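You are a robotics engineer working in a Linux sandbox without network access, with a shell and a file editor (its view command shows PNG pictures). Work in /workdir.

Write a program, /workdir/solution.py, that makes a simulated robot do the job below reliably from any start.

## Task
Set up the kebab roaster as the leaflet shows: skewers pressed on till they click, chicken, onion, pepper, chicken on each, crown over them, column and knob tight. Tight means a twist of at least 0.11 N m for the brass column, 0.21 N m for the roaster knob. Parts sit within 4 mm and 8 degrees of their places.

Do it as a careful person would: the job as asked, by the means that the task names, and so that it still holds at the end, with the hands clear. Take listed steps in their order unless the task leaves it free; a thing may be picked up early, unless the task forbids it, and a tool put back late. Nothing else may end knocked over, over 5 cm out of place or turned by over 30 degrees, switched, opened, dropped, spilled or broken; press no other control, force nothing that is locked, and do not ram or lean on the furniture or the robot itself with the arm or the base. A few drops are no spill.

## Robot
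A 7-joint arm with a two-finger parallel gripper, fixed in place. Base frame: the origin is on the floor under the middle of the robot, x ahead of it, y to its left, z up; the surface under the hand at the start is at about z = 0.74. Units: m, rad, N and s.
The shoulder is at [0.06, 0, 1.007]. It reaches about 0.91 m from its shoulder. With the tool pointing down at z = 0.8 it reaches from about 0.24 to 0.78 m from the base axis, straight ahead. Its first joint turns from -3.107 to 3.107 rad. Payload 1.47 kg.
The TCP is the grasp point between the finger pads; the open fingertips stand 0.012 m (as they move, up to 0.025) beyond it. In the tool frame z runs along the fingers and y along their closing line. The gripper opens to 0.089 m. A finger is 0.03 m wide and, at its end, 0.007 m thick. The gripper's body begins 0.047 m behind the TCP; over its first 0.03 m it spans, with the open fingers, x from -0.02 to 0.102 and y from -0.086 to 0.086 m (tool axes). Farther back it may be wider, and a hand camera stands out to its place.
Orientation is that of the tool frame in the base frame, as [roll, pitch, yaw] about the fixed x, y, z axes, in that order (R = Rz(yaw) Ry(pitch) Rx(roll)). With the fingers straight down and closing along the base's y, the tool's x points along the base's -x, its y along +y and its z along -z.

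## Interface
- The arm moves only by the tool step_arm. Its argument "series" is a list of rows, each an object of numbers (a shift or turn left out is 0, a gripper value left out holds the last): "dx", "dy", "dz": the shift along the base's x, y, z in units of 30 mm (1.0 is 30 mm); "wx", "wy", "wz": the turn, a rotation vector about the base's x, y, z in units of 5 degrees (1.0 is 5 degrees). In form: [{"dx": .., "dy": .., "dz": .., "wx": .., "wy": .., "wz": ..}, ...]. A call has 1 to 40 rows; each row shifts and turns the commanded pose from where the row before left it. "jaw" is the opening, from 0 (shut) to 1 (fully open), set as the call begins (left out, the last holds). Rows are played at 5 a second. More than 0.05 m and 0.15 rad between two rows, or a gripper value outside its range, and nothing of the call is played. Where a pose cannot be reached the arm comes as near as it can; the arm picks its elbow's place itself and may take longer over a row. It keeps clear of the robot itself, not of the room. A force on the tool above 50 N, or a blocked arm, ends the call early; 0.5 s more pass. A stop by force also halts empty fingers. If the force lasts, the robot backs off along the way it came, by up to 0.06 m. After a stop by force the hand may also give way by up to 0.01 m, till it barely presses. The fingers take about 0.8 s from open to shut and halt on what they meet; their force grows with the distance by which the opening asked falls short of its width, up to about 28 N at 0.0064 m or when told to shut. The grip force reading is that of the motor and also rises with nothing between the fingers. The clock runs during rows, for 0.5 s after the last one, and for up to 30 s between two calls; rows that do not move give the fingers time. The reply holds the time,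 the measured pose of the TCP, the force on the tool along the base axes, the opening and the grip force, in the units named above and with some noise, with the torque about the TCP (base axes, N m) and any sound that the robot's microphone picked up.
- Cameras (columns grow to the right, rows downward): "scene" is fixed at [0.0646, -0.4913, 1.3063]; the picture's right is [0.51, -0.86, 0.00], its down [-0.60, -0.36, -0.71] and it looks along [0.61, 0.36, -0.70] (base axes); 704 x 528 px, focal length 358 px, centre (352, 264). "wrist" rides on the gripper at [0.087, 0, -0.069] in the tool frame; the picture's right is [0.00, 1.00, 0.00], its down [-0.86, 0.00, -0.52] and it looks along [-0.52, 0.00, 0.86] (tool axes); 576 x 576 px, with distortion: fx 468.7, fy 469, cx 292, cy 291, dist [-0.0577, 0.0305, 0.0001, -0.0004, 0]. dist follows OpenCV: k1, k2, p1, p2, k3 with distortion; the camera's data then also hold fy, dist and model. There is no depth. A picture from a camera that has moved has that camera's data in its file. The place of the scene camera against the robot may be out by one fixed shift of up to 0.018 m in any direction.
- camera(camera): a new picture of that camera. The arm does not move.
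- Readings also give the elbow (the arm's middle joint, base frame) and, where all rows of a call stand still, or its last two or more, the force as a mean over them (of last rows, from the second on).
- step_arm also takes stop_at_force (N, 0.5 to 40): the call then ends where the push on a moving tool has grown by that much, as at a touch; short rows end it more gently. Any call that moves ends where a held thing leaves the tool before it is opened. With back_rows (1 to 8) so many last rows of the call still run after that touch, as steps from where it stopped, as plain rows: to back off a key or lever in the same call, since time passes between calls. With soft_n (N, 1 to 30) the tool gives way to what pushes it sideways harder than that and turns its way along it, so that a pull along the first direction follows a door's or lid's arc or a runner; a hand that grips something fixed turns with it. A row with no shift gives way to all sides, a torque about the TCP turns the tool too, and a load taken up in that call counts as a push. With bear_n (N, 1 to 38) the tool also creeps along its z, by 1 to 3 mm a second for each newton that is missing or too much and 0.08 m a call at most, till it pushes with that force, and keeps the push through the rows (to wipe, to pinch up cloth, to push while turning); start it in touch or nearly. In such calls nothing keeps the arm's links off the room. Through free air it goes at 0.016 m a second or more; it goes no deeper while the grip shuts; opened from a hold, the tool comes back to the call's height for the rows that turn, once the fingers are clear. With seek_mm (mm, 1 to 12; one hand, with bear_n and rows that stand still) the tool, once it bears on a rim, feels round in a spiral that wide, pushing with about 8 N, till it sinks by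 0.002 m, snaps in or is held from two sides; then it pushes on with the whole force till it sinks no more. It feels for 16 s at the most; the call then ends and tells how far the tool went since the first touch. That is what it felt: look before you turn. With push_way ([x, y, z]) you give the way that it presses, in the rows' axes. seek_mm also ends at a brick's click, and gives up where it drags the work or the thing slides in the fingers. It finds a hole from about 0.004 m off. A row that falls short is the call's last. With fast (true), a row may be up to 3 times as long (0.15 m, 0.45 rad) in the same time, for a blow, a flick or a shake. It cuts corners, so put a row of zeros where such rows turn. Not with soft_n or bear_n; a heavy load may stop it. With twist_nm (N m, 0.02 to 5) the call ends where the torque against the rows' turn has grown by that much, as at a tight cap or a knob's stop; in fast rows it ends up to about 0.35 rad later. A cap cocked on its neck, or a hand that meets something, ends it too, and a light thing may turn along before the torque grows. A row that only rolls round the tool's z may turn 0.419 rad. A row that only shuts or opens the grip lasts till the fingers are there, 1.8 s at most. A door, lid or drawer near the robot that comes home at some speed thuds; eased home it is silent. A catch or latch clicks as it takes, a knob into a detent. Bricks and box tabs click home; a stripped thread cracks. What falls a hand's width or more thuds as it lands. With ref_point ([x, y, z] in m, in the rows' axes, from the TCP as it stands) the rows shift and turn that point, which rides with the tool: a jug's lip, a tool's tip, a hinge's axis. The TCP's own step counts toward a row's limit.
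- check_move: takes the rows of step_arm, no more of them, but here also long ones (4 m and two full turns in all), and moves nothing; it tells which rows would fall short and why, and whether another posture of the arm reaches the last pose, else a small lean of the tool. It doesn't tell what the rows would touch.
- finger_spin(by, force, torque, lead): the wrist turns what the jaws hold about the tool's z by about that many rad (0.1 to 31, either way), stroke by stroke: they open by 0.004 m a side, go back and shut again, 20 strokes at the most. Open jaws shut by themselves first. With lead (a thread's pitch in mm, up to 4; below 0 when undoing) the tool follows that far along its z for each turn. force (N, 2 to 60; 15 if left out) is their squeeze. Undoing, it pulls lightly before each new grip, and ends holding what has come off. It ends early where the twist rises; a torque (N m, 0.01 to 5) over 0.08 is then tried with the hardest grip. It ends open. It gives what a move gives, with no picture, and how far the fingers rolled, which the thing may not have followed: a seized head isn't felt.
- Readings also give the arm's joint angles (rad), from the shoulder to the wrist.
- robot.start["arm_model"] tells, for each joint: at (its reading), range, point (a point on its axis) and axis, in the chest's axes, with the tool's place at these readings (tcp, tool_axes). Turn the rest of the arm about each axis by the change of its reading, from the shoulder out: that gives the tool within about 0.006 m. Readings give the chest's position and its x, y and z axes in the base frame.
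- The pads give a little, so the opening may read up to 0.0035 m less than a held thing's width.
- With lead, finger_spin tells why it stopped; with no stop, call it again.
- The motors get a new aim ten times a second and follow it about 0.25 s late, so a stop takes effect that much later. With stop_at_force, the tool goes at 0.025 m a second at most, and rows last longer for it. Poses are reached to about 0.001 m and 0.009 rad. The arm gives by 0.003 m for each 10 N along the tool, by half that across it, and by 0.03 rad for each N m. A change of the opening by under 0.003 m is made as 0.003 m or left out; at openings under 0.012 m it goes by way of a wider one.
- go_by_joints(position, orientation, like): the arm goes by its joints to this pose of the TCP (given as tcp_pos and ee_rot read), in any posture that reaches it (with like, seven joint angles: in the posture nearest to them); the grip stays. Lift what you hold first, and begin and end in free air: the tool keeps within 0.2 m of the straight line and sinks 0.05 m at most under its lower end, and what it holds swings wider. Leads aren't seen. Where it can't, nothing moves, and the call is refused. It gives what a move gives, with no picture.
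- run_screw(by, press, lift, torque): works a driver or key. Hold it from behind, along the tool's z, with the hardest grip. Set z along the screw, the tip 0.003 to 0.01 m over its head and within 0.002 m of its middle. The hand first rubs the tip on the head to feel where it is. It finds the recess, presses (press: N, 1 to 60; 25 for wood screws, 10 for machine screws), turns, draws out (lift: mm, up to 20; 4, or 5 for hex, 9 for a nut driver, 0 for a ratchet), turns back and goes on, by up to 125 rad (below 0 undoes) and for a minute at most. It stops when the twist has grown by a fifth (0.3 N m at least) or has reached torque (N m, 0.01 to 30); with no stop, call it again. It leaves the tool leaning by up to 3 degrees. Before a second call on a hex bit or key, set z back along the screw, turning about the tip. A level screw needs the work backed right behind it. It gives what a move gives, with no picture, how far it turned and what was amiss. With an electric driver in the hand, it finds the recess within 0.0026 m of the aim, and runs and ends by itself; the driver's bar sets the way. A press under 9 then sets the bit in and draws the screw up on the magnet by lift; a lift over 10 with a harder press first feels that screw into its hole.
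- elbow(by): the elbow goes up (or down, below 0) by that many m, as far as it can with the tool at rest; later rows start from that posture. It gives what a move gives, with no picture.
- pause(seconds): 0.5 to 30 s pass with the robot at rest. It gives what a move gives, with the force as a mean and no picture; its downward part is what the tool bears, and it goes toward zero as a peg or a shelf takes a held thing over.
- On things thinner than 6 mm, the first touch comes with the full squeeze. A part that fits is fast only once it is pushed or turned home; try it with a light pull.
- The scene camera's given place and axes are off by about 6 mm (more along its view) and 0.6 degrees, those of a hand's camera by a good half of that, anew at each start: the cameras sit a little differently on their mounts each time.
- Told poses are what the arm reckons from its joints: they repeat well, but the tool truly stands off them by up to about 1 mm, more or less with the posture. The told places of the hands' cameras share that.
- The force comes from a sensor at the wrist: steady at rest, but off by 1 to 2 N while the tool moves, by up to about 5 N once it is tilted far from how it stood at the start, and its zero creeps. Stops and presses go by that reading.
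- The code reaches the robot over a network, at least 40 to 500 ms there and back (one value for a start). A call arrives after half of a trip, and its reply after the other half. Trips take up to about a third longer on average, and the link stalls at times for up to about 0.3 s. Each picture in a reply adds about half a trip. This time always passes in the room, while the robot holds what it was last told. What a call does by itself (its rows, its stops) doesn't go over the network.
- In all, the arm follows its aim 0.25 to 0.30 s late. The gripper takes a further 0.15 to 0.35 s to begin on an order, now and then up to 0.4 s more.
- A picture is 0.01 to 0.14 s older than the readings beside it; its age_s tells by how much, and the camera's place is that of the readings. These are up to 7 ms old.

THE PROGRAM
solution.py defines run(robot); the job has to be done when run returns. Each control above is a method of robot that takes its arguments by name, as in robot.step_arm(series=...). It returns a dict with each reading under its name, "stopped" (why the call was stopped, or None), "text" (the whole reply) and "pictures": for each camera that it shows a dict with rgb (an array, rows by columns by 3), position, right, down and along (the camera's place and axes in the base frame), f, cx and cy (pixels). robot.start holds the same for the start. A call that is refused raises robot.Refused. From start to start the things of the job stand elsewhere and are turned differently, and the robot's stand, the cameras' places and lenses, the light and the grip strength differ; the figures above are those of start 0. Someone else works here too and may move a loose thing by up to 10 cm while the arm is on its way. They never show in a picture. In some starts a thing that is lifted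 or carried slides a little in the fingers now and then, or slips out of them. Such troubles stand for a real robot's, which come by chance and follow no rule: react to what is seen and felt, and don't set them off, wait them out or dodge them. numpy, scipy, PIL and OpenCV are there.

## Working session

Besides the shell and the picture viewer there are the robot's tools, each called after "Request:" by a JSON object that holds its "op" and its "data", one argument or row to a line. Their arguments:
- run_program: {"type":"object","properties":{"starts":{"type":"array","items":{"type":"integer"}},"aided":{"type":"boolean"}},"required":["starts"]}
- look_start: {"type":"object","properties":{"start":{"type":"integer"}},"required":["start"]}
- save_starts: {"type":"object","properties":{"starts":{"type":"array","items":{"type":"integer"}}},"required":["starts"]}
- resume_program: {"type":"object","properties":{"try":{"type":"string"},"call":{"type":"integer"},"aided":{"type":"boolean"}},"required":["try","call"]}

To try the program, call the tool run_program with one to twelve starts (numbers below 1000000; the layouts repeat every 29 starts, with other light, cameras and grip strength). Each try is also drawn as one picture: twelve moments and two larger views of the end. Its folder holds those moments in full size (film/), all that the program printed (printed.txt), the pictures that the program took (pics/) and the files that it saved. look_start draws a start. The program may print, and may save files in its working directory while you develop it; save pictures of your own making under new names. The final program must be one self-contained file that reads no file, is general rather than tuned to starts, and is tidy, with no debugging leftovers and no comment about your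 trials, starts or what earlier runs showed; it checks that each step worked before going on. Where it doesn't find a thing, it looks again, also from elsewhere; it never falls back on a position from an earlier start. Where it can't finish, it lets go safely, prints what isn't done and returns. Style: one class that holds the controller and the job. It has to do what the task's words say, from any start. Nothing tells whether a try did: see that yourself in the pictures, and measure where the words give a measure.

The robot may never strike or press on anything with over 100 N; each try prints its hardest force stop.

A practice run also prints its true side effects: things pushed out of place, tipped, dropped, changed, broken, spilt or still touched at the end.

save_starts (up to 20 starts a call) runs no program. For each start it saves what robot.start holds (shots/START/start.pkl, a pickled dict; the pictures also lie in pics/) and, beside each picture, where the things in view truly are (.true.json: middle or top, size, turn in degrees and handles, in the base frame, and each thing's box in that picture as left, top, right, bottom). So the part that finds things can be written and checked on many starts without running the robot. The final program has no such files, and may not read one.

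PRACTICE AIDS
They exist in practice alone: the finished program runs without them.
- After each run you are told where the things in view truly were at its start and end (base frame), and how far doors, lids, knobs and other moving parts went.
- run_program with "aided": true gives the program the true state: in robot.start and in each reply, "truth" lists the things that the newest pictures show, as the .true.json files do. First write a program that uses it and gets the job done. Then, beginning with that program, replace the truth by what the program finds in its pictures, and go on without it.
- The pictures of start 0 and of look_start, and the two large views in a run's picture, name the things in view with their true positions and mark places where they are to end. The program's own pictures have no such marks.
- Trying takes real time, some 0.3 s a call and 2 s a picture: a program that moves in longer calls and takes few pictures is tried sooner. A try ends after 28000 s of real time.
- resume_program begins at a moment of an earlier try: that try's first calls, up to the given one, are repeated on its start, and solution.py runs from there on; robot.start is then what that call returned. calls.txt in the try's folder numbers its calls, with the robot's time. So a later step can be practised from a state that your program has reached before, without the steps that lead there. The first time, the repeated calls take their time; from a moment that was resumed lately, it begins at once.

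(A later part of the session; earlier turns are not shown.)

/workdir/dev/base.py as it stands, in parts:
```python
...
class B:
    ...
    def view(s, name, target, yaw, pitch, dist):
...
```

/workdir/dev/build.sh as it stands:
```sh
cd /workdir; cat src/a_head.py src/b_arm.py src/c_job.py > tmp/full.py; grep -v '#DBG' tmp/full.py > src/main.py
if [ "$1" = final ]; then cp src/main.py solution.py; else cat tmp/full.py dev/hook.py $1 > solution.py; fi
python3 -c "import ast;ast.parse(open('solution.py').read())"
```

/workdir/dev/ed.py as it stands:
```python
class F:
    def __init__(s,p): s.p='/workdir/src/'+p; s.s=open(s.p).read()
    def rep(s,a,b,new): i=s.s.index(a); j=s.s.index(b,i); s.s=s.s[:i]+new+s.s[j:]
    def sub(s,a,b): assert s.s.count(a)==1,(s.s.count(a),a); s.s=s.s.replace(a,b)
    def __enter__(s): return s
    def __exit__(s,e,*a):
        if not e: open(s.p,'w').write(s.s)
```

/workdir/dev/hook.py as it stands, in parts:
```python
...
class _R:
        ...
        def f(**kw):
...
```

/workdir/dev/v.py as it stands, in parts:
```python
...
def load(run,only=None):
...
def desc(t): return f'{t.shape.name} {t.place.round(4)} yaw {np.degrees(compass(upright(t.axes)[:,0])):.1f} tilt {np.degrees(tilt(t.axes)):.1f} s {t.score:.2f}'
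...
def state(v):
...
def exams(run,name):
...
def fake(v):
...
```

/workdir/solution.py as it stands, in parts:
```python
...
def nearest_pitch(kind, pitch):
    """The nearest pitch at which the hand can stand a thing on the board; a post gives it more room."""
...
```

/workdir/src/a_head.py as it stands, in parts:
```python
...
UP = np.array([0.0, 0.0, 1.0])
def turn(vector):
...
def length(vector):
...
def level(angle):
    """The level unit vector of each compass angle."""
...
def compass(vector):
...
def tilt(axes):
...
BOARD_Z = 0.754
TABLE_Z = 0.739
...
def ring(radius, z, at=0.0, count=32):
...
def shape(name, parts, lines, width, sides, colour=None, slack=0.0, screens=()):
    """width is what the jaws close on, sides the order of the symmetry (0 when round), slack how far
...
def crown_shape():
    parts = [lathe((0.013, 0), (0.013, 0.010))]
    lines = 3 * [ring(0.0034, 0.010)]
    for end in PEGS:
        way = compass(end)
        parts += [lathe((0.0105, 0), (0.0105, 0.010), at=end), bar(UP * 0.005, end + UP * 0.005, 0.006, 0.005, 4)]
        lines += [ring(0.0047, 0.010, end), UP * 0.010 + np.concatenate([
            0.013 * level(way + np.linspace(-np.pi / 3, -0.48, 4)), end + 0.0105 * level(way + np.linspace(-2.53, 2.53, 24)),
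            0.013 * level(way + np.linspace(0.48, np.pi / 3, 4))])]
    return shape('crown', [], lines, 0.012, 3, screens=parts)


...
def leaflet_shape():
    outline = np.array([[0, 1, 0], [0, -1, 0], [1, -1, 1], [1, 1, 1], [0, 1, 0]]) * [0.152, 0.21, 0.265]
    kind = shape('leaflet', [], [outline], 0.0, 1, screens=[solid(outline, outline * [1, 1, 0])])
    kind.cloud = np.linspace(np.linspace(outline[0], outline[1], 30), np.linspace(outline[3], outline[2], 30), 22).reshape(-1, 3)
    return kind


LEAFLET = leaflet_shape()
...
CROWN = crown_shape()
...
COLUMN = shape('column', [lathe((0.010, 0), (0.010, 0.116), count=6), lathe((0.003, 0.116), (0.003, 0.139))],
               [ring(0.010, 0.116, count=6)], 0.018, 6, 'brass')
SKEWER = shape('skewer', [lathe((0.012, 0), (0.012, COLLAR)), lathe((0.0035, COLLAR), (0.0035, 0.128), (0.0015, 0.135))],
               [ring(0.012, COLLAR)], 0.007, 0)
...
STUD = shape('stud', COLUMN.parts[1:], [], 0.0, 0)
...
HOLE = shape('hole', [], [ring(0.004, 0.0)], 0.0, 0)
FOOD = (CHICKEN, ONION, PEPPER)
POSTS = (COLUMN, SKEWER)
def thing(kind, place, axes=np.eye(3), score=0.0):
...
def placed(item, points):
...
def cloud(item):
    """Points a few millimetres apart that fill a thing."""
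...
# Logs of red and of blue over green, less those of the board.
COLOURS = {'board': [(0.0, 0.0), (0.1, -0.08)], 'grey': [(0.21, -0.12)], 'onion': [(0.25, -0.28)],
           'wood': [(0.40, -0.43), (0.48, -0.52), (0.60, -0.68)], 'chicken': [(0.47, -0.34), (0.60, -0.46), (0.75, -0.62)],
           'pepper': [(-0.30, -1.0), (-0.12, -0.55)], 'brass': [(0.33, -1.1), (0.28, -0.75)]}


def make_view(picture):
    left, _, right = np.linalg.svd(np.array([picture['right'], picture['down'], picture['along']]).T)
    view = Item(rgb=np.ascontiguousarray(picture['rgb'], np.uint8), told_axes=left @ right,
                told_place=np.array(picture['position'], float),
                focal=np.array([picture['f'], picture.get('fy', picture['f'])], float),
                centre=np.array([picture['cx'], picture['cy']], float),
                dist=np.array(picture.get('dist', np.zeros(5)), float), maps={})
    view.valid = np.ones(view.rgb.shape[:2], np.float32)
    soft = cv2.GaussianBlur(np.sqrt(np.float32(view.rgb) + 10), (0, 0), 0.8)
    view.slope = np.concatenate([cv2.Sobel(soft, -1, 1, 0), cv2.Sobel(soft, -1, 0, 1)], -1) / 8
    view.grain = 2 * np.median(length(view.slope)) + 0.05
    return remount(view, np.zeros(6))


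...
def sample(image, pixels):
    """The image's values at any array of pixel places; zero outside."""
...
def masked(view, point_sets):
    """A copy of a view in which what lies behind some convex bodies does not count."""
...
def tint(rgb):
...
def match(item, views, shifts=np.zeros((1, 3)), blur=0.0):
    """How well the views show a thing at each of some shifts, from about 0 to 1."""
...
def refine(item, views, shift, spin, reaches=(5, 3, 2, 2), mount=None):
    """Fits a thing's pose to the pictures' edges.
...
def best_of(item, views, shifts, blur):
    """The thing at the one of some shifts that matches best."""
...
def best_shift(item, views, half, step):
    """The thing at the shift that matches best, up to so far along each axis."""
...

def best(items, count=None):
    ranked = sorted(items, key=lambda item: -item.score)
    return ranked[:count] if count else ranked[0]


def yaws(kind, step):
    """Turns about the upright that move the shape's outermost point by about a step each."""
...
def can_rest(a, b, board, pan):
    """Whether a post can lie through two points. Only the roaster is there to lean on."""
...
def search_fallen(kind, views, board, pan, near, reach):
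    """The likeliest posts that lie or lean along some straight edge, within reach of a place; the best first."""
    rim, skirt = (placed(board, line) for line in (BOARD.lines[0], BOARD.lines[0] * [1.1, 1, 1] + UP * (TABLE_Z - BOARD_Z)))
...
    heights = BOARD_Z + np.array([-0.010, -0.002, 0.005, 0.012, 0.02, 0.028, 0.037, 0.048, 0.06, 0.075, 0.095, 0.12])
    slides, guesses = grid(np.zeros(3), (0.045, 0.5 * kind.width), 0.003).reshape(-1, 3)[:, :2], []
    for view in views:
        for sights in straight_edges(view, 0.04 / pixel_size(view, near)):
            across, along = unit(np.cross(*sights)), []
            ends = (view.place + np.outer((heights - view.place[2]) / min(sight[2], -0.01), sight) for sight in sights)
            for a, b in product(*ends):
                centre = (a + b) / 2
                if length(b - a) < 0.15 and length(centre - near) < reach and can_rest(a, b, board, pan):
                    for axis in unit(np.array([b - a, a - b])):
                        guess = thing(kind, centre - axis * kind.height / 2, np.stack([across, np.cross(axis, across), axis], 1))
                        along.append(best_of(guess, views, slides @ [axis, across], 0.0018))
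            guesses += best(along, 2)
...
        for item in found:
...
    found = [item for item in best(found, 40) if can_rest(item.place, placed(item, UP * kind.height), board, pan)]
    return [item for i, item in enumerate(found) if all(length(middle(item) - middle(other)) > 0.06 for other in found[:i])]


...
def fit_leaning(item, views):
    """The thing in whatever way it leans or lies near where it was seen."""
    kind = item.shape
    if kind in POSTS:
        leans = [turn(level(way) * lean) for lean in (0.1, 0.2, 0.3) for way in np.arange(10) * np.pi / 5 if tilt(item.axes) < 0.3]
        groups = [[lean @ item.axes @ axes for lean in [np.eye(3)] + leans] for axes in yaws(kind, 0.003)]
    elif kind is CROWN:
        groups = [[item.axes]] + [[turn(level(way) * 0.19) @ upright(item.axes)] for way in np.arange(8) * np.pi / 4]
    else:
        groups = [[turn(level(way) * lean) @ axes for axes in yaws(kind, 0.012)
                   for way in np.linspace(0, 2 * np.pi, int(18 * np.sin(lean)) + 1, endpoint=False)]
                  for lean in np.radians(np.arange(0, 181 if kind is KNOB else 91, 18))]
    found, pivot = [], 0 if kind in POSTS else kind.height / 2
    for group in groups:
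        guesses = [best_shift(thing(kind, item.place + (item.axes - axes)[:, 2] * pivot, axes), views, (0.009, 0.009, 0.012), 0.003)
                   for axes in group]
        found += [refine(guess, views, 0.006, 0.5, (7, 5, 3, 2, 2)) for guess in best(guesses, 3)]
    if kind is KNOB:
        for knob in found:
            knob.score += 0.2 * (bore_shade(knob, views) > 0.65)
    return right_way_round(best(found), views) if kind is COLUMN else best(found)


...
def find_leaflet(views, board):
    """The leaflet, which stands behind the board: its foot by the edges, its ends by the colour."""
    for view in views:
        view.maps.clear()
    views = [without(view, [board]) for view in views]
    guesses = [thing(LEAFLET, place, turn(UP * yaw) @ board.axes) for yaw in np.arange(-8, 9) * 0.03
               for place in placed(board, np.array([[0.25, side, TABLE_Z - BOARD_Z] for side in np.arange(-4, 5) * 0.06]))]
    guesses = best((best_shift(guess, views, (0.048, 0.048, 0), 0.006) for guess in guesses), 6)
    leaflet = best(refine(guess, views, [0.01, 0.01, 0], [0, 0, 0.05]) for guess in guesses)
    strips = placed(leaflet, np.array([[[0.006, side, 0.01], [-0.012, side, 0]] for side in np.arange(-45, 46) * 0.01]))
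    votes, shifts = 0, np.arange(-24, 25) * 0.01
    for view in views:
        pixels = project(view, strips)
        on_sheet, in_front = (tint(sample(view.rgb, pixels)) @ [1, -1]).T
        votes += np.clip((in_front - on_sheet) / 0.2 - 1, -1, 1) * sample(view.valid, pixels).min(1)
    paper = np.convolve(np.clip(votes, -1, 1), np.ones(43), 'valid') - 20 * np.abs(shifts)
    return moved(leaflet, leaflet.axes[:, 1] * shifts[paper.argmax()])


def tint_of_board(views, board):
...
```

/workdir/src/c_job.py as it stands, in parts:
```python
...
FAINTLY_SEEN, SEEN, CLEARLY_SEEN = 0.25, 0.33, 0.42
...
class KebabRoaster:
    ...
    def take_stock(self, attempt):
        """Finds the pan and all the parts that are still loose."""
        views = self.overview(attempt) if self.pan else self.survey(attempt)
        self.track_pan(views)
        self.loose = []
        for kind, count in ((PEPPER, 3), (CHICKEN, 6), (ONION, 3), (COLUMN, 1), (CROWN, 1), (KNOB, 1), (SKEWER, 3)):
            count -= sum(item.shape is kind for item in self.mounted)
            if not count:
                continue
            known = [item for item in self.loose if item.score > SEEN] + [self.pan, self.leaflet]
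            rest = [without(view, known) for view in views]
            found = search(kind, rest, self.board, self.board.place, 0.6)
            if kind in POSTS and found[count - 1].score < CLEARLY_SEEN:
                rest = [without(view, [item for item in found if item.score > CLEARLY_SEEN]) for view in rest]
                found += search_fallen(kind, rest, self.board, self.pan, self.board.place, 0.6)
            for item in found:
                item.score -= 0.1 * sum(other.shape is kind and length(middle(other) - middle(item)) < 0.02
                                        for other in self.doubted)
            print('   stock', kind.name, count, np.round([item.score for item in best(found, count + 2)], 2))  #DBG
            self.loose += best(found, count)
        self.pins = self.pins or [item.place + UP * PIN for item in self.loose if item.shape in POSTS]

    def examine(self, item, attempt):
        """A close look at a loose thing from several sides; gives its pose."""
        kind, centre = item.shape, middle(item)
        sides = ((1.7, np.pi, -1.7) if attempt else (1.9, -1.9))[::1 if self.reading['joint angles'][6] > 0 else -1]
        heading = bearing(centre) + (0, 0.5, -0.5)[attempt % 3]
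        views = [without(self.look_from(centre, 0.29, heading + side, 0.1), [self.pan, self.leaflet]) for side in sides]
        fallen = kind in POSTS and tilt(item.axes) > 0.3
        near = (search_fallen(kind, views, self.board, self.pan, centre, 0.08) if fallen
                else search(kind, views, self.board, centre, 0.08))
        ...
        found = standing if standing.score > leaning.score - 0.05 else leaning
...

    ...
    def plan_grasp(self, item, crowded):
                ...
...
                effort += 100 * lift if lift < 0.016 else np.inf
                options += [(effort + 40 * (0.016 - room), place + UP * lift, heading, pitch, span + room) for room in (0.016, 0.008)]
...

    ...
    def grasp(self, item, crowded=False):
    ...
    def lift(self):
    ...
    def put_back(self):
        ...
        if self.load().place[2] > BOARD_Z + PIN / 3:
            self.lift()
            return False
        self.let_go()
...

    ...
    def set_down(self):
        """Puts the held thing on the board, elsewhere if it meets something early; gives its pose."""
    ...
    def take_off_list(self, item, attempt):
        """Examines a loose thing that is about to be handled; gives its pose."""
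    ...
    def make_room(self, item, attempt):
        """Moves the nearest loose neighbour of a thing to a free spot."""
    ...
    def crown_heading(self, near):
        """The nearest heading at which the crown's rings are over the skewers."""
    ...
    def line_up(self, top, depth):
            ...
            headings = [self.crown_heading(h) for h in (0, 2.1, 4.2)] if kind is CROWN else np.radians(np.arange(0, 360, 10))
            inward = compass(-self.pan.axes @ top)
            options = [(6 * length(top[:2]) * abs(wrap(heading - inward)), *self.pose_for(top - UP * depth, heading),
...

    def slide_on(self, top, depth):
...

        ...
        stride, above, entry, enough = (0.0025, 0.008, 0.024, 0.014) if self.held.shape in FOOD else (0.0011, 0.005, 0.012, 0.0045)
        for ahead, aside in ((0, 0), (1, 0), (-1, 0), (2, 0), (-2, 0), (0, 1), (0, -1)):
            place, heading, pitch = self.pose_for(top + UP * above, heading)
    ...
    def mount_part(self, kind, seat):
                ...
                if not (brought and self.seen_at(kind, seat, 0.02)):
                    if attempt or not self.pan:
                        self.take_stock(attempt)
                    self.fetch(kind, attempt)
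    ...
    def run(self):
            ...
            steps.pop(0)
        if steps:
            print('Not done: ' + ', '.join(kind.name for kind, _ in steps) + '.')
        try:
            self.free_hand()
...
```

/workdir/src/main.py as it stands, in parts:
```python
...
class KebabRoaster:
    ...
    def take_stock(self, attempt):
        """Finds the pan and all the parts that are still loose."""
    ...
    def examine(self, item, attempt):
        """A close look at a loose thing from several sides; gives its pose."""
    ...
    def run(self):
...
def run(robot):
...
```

```bash
cd /workdir/dev && cat > e.py <<'EOF'
from ed import F
with F('a_head.py') as f:
    f.sub('''HOLE = shape(''','''FOOT = shape('foot', SKEWER.parts[:1], SKEWER.lines + [ring(0.012, 0), ring(0.003, 0)], 0.0, 0, screens=SKEWER.parts[1:])
HOLE = shape(''')
    f.sub('''    views = [masked(view, np.stack([rim[1:], rim[:-1], skirt[1:], skirt[:-1]], 1)) for view in views]
''','''    whole, views = views, [masked(view, np.stack([rim[1:], rim[:-1], skirt[1:], skirt[:-1]], 1)) for view in views]
''')
    f.sub('''    found = best((refine(guess, views, 0.006, 0.2, (6, 4, 3, 2)) for guess in best(guesses, 40)), 40)
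    found = [item for item in found if can_rest(''','''    found = [refine(guess, views, 0.006, 0.2, (6, 4, 3, 2)) for guess in best(guesses, 40)]
    if kind is SKEWER:  # any straight edge looks like its rod, but few have its foot
        for item in found:
            item.score = (item.score + best_shift(thing(FOOT, item.place, item.axes), whole, [0.004] * 3, 0.001).score) / 2
    found = [item for item in best(found, 40) if can_rest(''')
EOF
python3 e.py && cd .. && sh dev/build.sh final && cd dev && cat > t.py <<'EOF'
from v import *
import resource
def test(run,calls,item):
    V=load(run,calls); k=fake(V[0]); it=iter(V); k.look_from=lambda *a:next(it); t=time.process_time()
    try: r=desc(k.examine(item,len(calls)-2))
    except RuntimeError as e: r=str(e)
    print(run[-3:],calls,r,round(time.process_time()-t,1),flush=True)
ly=lambda p:thing(SKEWER,np.array(p)-[0,.0675,0],turn([-np.pi/2,0,0]))
test('021_start232',[305,307,309],thing(SKEWER,[.428,-.29,.754]))
test('021_start232',[175,177,179],ly([.5,-.44,.76]))
test('021_start232',[199,201,203],ly([.5,-.44,.76]))
test('021_start232',[148,150,152],ly([.49,-.36,.76]))
test('021_start232',[51,53],thing(SKEWER,[.424,-.286,.754]))
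E=exams('021_start257','column')
for calls,pl,kind in E: test('021_start257',calls,thing(COLUMN,pl))
print(resource.getrusage(0).ru_maxrss//1024)
for calls in ([167,169,171],[193,195,197],[297,299,301,303],[311,313,315,317,319]):
    V=load('021_start232',calls)[:3]; k=fake(V[0]); k.overview=lambda a:V; k.doubted=[]; k.take_stock(1)
    print([v.n for v in V],[desc(i) for i in k.loose if i.shape is SKEWER],flush=True); del V,k
print(resource.getrusage(0).ru_maxrss//1024)
EOF
timeout 570 python3 t.py
```

```text
232 [305, 307, 309] skewer [ 0.4234 -0.285   0.7604] yaw -9.5 tilt 13.1 s 0.58 1.0
232 [175, 177, 179] skewer [ 0.4952 -0.323   0.7687] yaw 169.4 tilt 92.0 s 0.35 4.6
232 [199, 201, 203] skewer [ 0.495  -0.3222  0.7689] yaw 157.5 tilt 95.1 s 0.37 4.6
232 [148, 150, 152] skewer [ 0.487  -0.2967  0.7677] yaw 31.1 tilt 91.2 s 0.30 4.0
232 [51, 53] skewer [ 0.4236 -0.2856  0.754 ] yaw -3.8 tilt 0.0 s 0.55 0.7
257 [26, 28] column [ 0.6652 -0.1345  0.754 ] yaw -0.5 tilt 0.0 s 0.61 1.8
257 [48, 50] column [ 0.6652 -0.1344  0.754 ] yaw -0.8 tilt 0.0 s 0.63 1.8
257 [78, 80, 82] column [ 0.665  -0.134   0.7602] yaw -20.2 tilt 13.8 s 0.62 2.4
257 [96, 100, 102] column [ 0.6658 -0.1342  0.7603] yaw 43.7 tilt 13.8 s 0.64 2.3
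257 [137, 139, 141] column [ 0.6655 -0.1342  0.7602] yaw -15.3 tilt 13.8 s 0.57 2.4
211
[167, 169, 171] ['skewer [ 0.5067 -0.5048  0.7626] yaw -173.3 tilt 97.9 s 0.27', 'skewer [ 0.254  -0.4876  0.7879] yaw 84.2 tilt 114.2 s 0.23']
[193, 195, 197] ['skewer [ 0.5103 -0.5     0.7858] yaw -175.2 tilt 94.3 s 0.28', 'skewer [ 0.4251 -0.2879  0.7596] yaw -0.1 tilt 2.9 s 0.25']
[297, 299, 301] ['skewer [ 0.4249 -0.2855  0.7605] yaw 0.2 tilt 6.3 s 0.33']
[313, 315, 317] ['skewer [ 0.2543 -0.4902  0.7882] yaw 84.2 tilt 114.3 s 0.26']
257
```

```bash
cd /workdir/dev && cat > e.py <<'EOF'
from ed import F
with F('c_job.py') as f:
    f.sub('''            if kind in POSTS and found[count - 1].score < CLEARLY_SEEN:
''','''            if kind in POSTS and found[count - 1].score < CLEARLY_SEEN:
                found = [fit_leaning(item, rest) for item in found[:count + 2]]
''')
    f.sub('''fallen = kind in POSTS and tilt(item.axes) > 0.3''','''fallen = kind in POSTS and tilt(item.axes) > 0.4''')
with F('a_head.py') as f:
    f.sub('''if tilt(item.axes) < 0.3]''','''if tilt(item.axes) < 0.4]''')
EOF
python3 e.py && cd .. && sh dev/build.sh final && cd dev && sed -i '/^test(/d; /^for calls,pl,kind/d' t.py && timeout 570 python3 t.py; sed -n 30,45p ../runs/020_start221/calls.txt | cut -c1-200; awk 'length>130' ../solution.py | wc -l; awk '{print length}' ../solution.py | sort -n | tail -3
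```

```text
79
[167, 169, 171] ['skewer [ 0.4226 -0.2859  0.7618] yaw 4.5 tilt 13.4 s 0.51', 'skewer [ 0.4838 -0.3238  0.7428] yaw 8.9 tilt 9.4 s 0.27']
[193, 195, 197] ['skewer [ 0.4233 -0.2855  0.7621] yaw 1.3 tilt 13.2 s 0.51', 'skewer [ 0.5047 -0.4996  0.7857] yaw -174.4 tilt 98.9 s 0.36']
[297, 299, 301] ['skewer [ 0.4232 -0.2851  0.7611] yaw -4.1 tilt 13.2 s 0.48']
[313, 315, 317] ['skewer [ 0.4223 -0.2859  0.7613] yaw 0.4 tilt 13.4 s 0.49']
254
30 92.4 s step_arm
31 93.8 s step_arm
32 95.2 s step_arm
33 96.5 s step_arm
34 98.2 s step_arm
35 100.2 s step_arm
36 100.5 s camera
37 104.0 s step_arm
38 109.4 s step_arm
39 109.7 s camera
40 111.7 s step_arm
41 114.4 s step_arm
42 174.9 s finger_spin
43 220.8 s finger_spin
44 222.3 s step_arm
45 223.7 s step_arm
7
134
134
137
```

```bash
cd /workdir/dev && cat > e.py <<'EOF'
from ed import F
with F('c_job.py') as f:
    f.sub('''                found = [fit_leaning(item, rest) for item in found[:count + 2]]
''','''                cocked = [fit_leaning(item, rest) for item in found[:count + 2]]
                found = [new if new.score > CLEARLY_SEEN else old for old, new in zip(found, cocked)]
''')
    f.sub('''        if steps:
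            print('Not done: ' + ', '.join(kind.name for kind, _ in steps) + '.')
''','''        print('Not done: ' + ', '.join(kind.name for kind, _ in steps) + '.' if steps else 'The roaster is set up.')
''')
EOF
python3 e.py && cd .. && sh dev/build.sh final && awk 'length>126 {print NR": "$0}' solution.py; python3 - <<'EOF'
import ast,re,collections
s=open('/workdir/solution.py').read(); t=ast.parse(s)
names=[n.name for n in ast.walk(t) if isinstance(n,ast.FunctionDef)]+[x.id for n in t.body if isinstance(n,ast.Assign) for x in ast.walk(n.targets[0]) if isinstance(x,ast.Name)]
print('unused',[n for n in names if len(re.findall(r'\b'+n+r'\b',s))<2])
import builtins,symtable
def walk(tb):
    for sy in tb.get_symbols():
        if sy.is_global() and sy.is_referenced() and sy.get_name() not in G and not hasattr(builtins,sy.get_name()): print('undefined',tb.get_name(),sy.get_name())
    for c in tb.get_children(): walk(c)
T=symtable.symtable(s,'s','exec'); G={x.get_name() for x in T.get_symbols() if x.is_assigned() or x.is_imported() or x.is_namespace()}; walk(T)
print(re.findall(r'print\(.*',s))
EOF
```

```text
153:     kind.cloud = np.linspace(np.linspace(outline[0], outline[1], 30), np.linspace(outline[3], outline[2], 30), 22).reshape(-1, 3)
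166: KNOB = shape('knob', [lathe((0.011, 0.0048), (0.0155, 0.009), (0.0155, 0.0257), (0.008, 0.0275)), lathe((0.011, 0), (0.011, 0.0048))],
466:     shifts = step * np.stack(np.meshgrid(*(np.arange(-round(h / step), round(h / step) + 1) for h in half)), -1).reshape(-1, 3)
547:                         guess = thing(kind, centre - axis * kind.height / 2, np.stack([across, np.cross(axis, across), axis], 1))
561:     guesses = [best_shift(thing(item.shape, place, axes), views, (0.012, 0.012, 0), 0.002) for axes in yaws(item.shape, 0.004)]
594:         leans = [turn(level(way) * lean) for lean in (0.1, 0.2, 0.3) for way in np.arange(10) * np.pi / 5 if tilt(item.axes) < 0.4]
604:         guesses = [best_shift(thing(kind, item.place + (item.axes - axes)[:, 2] * pivot, axes), views, (0.009, 0.009, 0.012), 0.003)
1078:         return [self.look_from(self.board.place + side * left, 0.47 + 0.04 * min(attempt, 2), heading, -0.45) for side in sides]
1170:         view = remount(Item(**{**vars(view), **self.camera_in_tool, 'valid': np.ones_like(view.valid), 'maps': {}}), self.mount)
1217:             cost += 5 * sum(length(place - places[i]) < 0.01 and length(turn_between(way, axes[i])) < 0.3 for place, way in self.blocked)
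1233:                 effort = cost + 3 * abs(righting) + 6 * min(abs(righting - nearest_pitch(item.shape, righting)), 1) + pitch ** 2
1235:                 options += [(effort + 40 * (0.016 - room), place + UP * lift, heading, pitch, span + room) for room in (0.016, 0.008)]
1332:         free = np.array([min(length((taken - spot)[:, :2]).min(), length(spot - self.pan.place) - BOWL.radius) for spot in spots])
1434:         stride, above, entry, enough = (0.0025, 0.008, 0.024, 0.014) if self.held.shape in FOOD else (0.0011, 0.005, 0.012, 0.0045)
1457:             guesses = [best_shift(thing(kind, place + UP * 0.008, axes), views, (0, 0, 0.012), 0.002) for axes in yaws(kind, 0.002)]
unused ['__init__']
["print(f'Setback with the {kind.name}: {setback}.')", "print('Not done: ' + ', '.join(kind.name for kind, _ in steps) + '.' if steps else 'The roaster is set up.')", "print(f'The part in the hand could not be put down: {setback}.')"]
```

```bash
cd /workdir && cp -r src tmp/src_bak && cat > dev/reflow.py <<'EOF'
import ast,re
W=120
for f in ('a_head','b_arm','c_job'):
    p=f'/workdir/src/{f}.py'; s=open(p).read(); out=[]; stack=[]; doc=False
    for l in s.split('\n'):
        if l.count('"""')==1: doc=not doc; out.append(l); continue
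        if doc or '"""' in l or l.strip().startswith('#'):
            if len(l)>W: print('DOC',l)
            out.append(l); continue
        cands=[]; q=None
        for i,c in enumerate(l):
            if q:
                if c==q: q=None
                continue
            if c in '\'"': q=c
            elif c=='#': break
            elif c in '([{': stack.append(i+1)
            elif c in ')]}': stack.pop()
            elif c==' ' and stack and l[:i].strip() and i<=W:
                kind=0 if l.startswith(' for ',i) else 1 if re.match(r' (if|else|and|or) ',l[i:]) else 2 if l[i-1]==',' else 3 if re.match(r' [+-] ',l[i:]) else None
                if kind is not None and stack[-1]+len(l)-i-1<=W: cands.append((len(stack),kind,abs(i-95) if kind>1 else i,i,stack[-1]))
        if len(l)>W and '#DBG' not in l:
            if cands:
                *_,i,ind=min(cands); new=[l[:i],' '*ind+l[i+1:]]; print('\n'.join(new)); out+=new; continue
            print('MANUAL',l)
        out.append(l)
    t='\n'.join(out); assert ast.dump(ast.parse(t))==ast.dump(ast.parse(s)); open(p,'w').write(t)
EOF
python3 dev/reflow.py
```

```text
    layers = [outline * (half - rounding * (1 - np.cos(angle)))
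              + UP * (half + side * (half - rounding * (1 - np.sin(angle))))
            0.013 * level(way + np.linspace(-np.pi / 3, -0.48, 4)), end + 0.0105 * level(way + np.linspace(-2.53,
                                                                                                           2.53, 24)),
    kind.cloud = np.linspace(np.linspace(outline[0], outline[1], 30), np.linspace(outline[3], outline[2], 30),
                             22).reshape(-1, 3)
SKEWER = shape('skewer',
               [lathe((0.012, 0), (0.012, COLLAR)), lathe((0.0035, COLLAR), (0.0035, 0.128), (0.0015, 0.135))],
KNOB = shape('knob', [lathe((0.011, 0.0048), (0.0155, 0.009), (0.0155, 0.0257), (0.008, 0.0275)),
                      lathe((0.011, 0), (0.011, 0.0048))],
FOOT = shape('foot', SKEWER.parts[:1], SKEWER.lines + [ring(0.012, 0), ring(0.003, 0)], 0.0, 0,
             screens=SKEWER.parts[1:])
        points = [np.linspace(a, b, 2 + int(length(b - a) / 0.005))
                  for line in kind.lines for a, b in zip(line, line[1:])]
           'wood': [(0.40, -0.43), (0.48, -0.52), (0.60, -0.68)],
           'chicken': [(0.47, -0.34), (0.60, -0.46), (0.75, -0.62)],
    shifts = step * np.stack(np.meshgrid(*(np.arange(-round(h / step), round(h / step) + 1) for h in half)),
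                             -1).reshape(-1, 3)
    rim, skirt = (placed(board, line)
                  for line in (BOARD.lines[0], BOARD.lines[0] * [1.1, 1, 1] + UP * (TABLE_Z - BOARD_Z)))
                        guess = thing(kind, centre - axis * kind.height / 2,
                                      np.stack([across, np.cross(axis, across), axis], 1))
            item.score = (item.score
                          + best_shift(thing(FOOT, item.place, item.axes), whole, [0.004] * 3, 0.001).score) / 2
    return [item
            for i, item in enumerate(found) if all(length(middle(item) - middle(other)) > 0.06 for other in found[:i])]
    guesses = [best_shift(thing(item.shape, place, axes), views, (0.012, 0.012, 0), 0.002)
               for axes in yaws(item.shape, 0.004)]
            bore, face = (sample(view.rgb, project(view, placed(item, ring(radius, 0)))).mean()
                          for radius in (0.0012, 0.007))
        leans = [turn(level(way) * lean)
                 for lean in (0.1, 0.2, 0.3) for way in np.arange(10) * np.pi / 5 if tilt(item.axes) < 0.4]
        guesses = [best_shift(thing(kind, item.place + (item.axes - axes)[:, 2] * pivot, axes),
                              views, (0.009, 0.009, 0.012), 0.003)
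               for place in placed(board,
                                   np.array([[0.25, side, TABLE_Z - BOARD_Z] for side in np.arange(-4, 5) * 0.06]))]
    return np.median(np.concatenate([tint(sample(v.rgb, p))[sample(v.valid, p) > 0.99] for v, p in zip(views, pixels)]),
                     0)
    return min(length(np.maximum(np.maximum(low - local, local - high), 0)).min(initial=1)
               for low, high in hand_boxes(gap))
        self.camera_in_tool = {'told_place': (view.place - self.place) @ self.axes,
                               'told_axes': self.axes.T @ view.axes}
        return [self.look_from(self.board.place + side * left, 0.47 + 0.04 * min(attempt, 2), heading, -0.45)
                for side in sides]
        view = remount(Item(**{**vars(view), **self.camera_in_tool, 'valid': np.ones_like(view.valid), 'maps': {}}),
                       self.mount)
            cost += 5 * sum(length(place - places[i]) < 0.01 and length(turn_between(way, axes[i])) < 0.3
                            for place, way in self.blocked)
                lift = max(0.002 - self.ground_gap(place, axes, span),
                           0.001 - self.ground_gap(place, axes, span + 0.016), 0)
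                effort = cost + 3 * abs(righting) + 6 * min(abs(righting - nearest_pitch(item.shape, righting)),
                                                            1) + pitch ** 2
                options += [(effort + 40 * (0.016 - room), place + UP * lift, heading, pitch, span + room)
                            for room in (0.016, 0.008)]
DOC         """The hand pose that has the held thing on a free spot: upright, or on its side if the hand cannot tip so far."""
        free = np.array([min(length((taken - spot)[:, :2]).min(), length(spot - self.pan.place) - BOWL.radius)
                         for spot in spots])
        gaps = [length(cloud(other)[:, None] - cloud(item)[::7]).min()
                if other is not item and other.score > SEEN else 1
            headings = [self.crown_heading(h)
                        for h in (0, 2.1, 4.2)] if kind is CROWN else np.radians(np.arange(0, 360, 10))
        stride, above, entry, enough = (0.0025, 0.008, 0.024, 0.014) if self.held.shape in FOOD else (0.0011, 0.005,
                                                                                                      0.012, 0.0045)
            guesses = [best_shift(thing(kind, place + UP * 0.008, axes), views, (0, 0, 0.012), 0.002)
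                       for axes in yaws(kind, 0.002)]
```

```bash
cd /workdir/dev && cat > e.py <<'EOF'
from ed import F
with F('a_head.py') as f:
    f.rep('''        lines += [ring(0.0047, 0.010, end), UP * 0.010 + np.concatenate([''','''    return shape('crown',''','''        outline = np.concatenate([0.013 * level(way + np.linspace(-np.pi / 3, -0.48, 4)),
                                  end + 0.0105 * level(way + np.linspace(-2.53, 2.53, 24)),
                                  0.013 * level(way + np.linspace(0.48, np.pi / 3, 4))])
        lines += [ring(0.0047, 0.010, end), UP * 0.010 + outline]
''')
    f.rep('''    kind.cloud = np.linspace(np.linspace(outline[0]''','''    return kind
''','''    foot, top = np.linspace(outline[0], outline[1], 30), np.linspace(outline[3], outline[2], 30)
    kind.cloud = np.linspace(foot, top, 22).reshape(-1, 3)
''')
    f.rep('''COLOURS = {''','''

def make_view''','''COLOURS = {'board': [(0.0, 0.0), (0.1, -0.08)],
           'grey': [(0.21, -0.12)],
           'onion': [(0.25, -0.28)],
           'wood': [(0.40, -0.43), (0.48, -0.52), (0.60, -0.68)],
           'chicken': [(0.47, -0.34), (0.60, -0.46), (0.75, -0.62)],
           'pepper': [(-0.30, -1.0), (-0.12, -0.55)],
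           'brass': [(0.33, -1.1), (0.28, -0.75)]}
''')
    f.rep('''    shifts = step * np.stack(np.meshgrid(''','''

def best(items''','''    counts = [np.arange(-round(h / step), round(h / step) + 1) for h in half]
    return best_of(item, views, step * np.stack(np.meshgrid(*counts), -1).reshape(-1, 3), 0.6 * step)
''')
    f.rep('''            item.score = (item.score
''','''    found = [item for item in best(found, 40)''','''            foot = best_shift(thing(FOOT, item.place, item.axes), whole, [0.004] * 3, 0.001)
            item.score = (item.score + foot.score) / 2
''')
    f.sub('''    return [item
            for i, item in enumerate(found) if all(''','''    return [item for i, item in enumerate(found)
            if all(''')
    f.rep('''        leans = [turn(level(way) * lean)
''','''    elif kind is CROWN:
        groups''','''        leans = [np.eye(3)]
        if tilt(item.axes) < 0.4:  # it may sit cocked on its pin
            leans += [turn(level(way) * lean) for lean in (0.1, 0.2, 0.3) for way in np.arange(10) * np.pi / 5]
        groups = [[lean @ item.axes @ axes for lean in leans] for axes in yaws(kind, 0.003)]
''')
    f.rep('''        guesses = [best_shift(thing(kind, item.place + (item.axes - axes)''','''        found += [refine(guess, views, 0.006, 0.5''','''        guesses = [thing(kind, item.place + (item.axes - axes)[:, 2] * pivot, axes) for axes in group]
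        guesses = [best_shift(guess, views, (0.009, 0.009, 0.012), 0.003) for guess in guesses]
''')
    f.rep('''    guesses = [thing(LEAFLET, place,''','''    guesses = best((best_shift(guess, views, (0.048''','''    places = placed(board, np.array([[0.25, side, TABLE_Z - BOARD_Z] for side in np.arange(-4, 5) * 0.06]))
    guesses = [thing(LEAFLET, place, turn(UP * yaw) @ board.axes)
               for yaw, place in product(np.arange(-8, 9) * 0.03, places)]
''')
    f.rep('''    return np.median(np.concatenate([tint(sample(v.rgb, p))''','''                     0)''','''    tints = [tint(sample(view.rgb, at))[sample(view.valid, at) > 0.99] for view, at in zip(views, pixels)]
    return np.median(np.concatenate(tints),''')
    f.sub('''np.concatenate(tints),                     0)''','''np.concatenate(tints), 0)''')
with F('c_job.py') as f:
    f.rep('''                effort = cost + 3 * abs(righting) + 6 * min(''','''                effort += 100 * lift''','''                too_far = abs(righting - nearest_pitch(item.shape, righting))
                effort = cost + 3 * abs(righting) + 6 * min(too_far, 1) + pitch ** 2
''')
    f.sub('''"""The hand pose that has the held thing on a free spot: upright, or on its side if the hand cannot tip so far."""''',
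          '''"""The hand pose that has the held thing on a free spot: upright if the hand can tip so far, or else lying."""''')
    f.rep('''        gaps = [length(cloud(other)[:, None]''','''            self.lift()
            self.loose.append(self.set_down())''','''        others = [other for other in self.loose if other is not item and other.score > SEEN]
        gaps = [length(cloud(other)[:, None] - cloud(item)[::7]).min() for other in others]
        if min(gaps, default=1) < 0.06:
            self.grasp(self.take_off_list(others[np.argmin(gaps)], attempt), crowded=True)
''')
    f.rep('''            headings = [self.crown_heading(h)
''','''            inward = compass(-self.pan.axes @ top)''','''            headings = ([self.crown_heading(near) for near in (0, 2.1, 4.2)] if kind is CROWN
                        else np.radians(np.arange(0, 360, 10)))
''')
    f.rep('''        stride, above, entry, enough = (''','''        for ahead, aside in ((0, 0)''','''        stride, above, entry, enough = ((0.0025, 0.008, 0.024, 0.014) if self.held.shape in FOOD
                                        else (0.0011, 0.005, 0.012, 0.0045))
''')
    f.sub('''                    if attempt or not self.pan:
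''','''                    if attempt or not any(item.shape is kind for item in self.loose):
''')
EOF
python3 e.py && cd .. && sh dev/build.sh final && awk 'length>120' solution.py | wc -l && cd dev && cat >> t.py <<'EOF'
V=load('021_start237',range(1,24)); s=state(load('021_start237',[203])[0]); print(desc(find_leaflet(V[:8],s.board)),tint_of_board(V[:3],s.board),s.board_tint)
V=load('021_start257',[137])[0]; k=fake(V); k.grasp=lambda *a,**kw:print('grasp',desc(a[0])); k.take_off_list=lambda i,a:i; k.lift=lambda:0; k.set_down=lambda:0
k.make_room([i for i in k.loose if i.shape is COLUMN][0],2); print(k.plan_grasp([i for i in k.loose if i.shape is CROWN][0],0) if not k.loose.pop() or 1 else 0)
EOF
sed -i 's/print(k.plan_grasp.*/k.loose=[i for i in k.loose if i]; c=[i for i in k.loose if i.shape is CROWN][0]; k.loose=[i for i in k.loose if i is not c]; print(k.plan_grasp(c,False))/' t.py; timeout 570 python3 t.py
```

```text
0
78
[167, 169, 171] ['skewer [ 0.4226 -0.2859  0.7618] yaw 4.5 tilt 13.4 s 0.51', 'skewer [ 0.2541 -0.4908  0.7881] yaw 85.2 tilt 114.2 s 0.25']
[193, 195, 197] ['skewer [ 0.4233 -0.2855  0.7621] yaw 1.3 tilt 13.2 s 0.51', 'skewer [ 0.5047 -0.4996  0.7857] yaw -174.4 tilt 98.9 s 0.36']
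[297, 299, 301] ['skewer [ 0.4232 -0.2851  0.7611] yaw -4.1 tilt 13.2 s 0.48']
[313, 315, 317] ['skewer [ 0.4223 -0.2859  0.7613] yaw 0.4 tilt 13.4 s 0.49']
260
leaflet [0.7257 0.0242 0.739 ] yaw -10.2 tilt 0.0 s 0.35 [-0.2202  0.091 ] [-0.2201  0.091 ]
(array([ 0.421 , -0.2437,  0.7809]), np.float64(2.0180688226606716), np.float64(0.0), np.float64(0.02827154776381246))
```

```bash
cd /workdir && cp solution.py /tmp/sol_before.py && sh dev/build.sh final && cmp solution.py /tmp/sol_before.py && echo same && wc solution.py && python3 -m py_compile solution.py && grep -n "DBG\|open(\|imwrite\|pickle" solution.py | head
```

```text
same
 1595 10010 81105 solution.py
```

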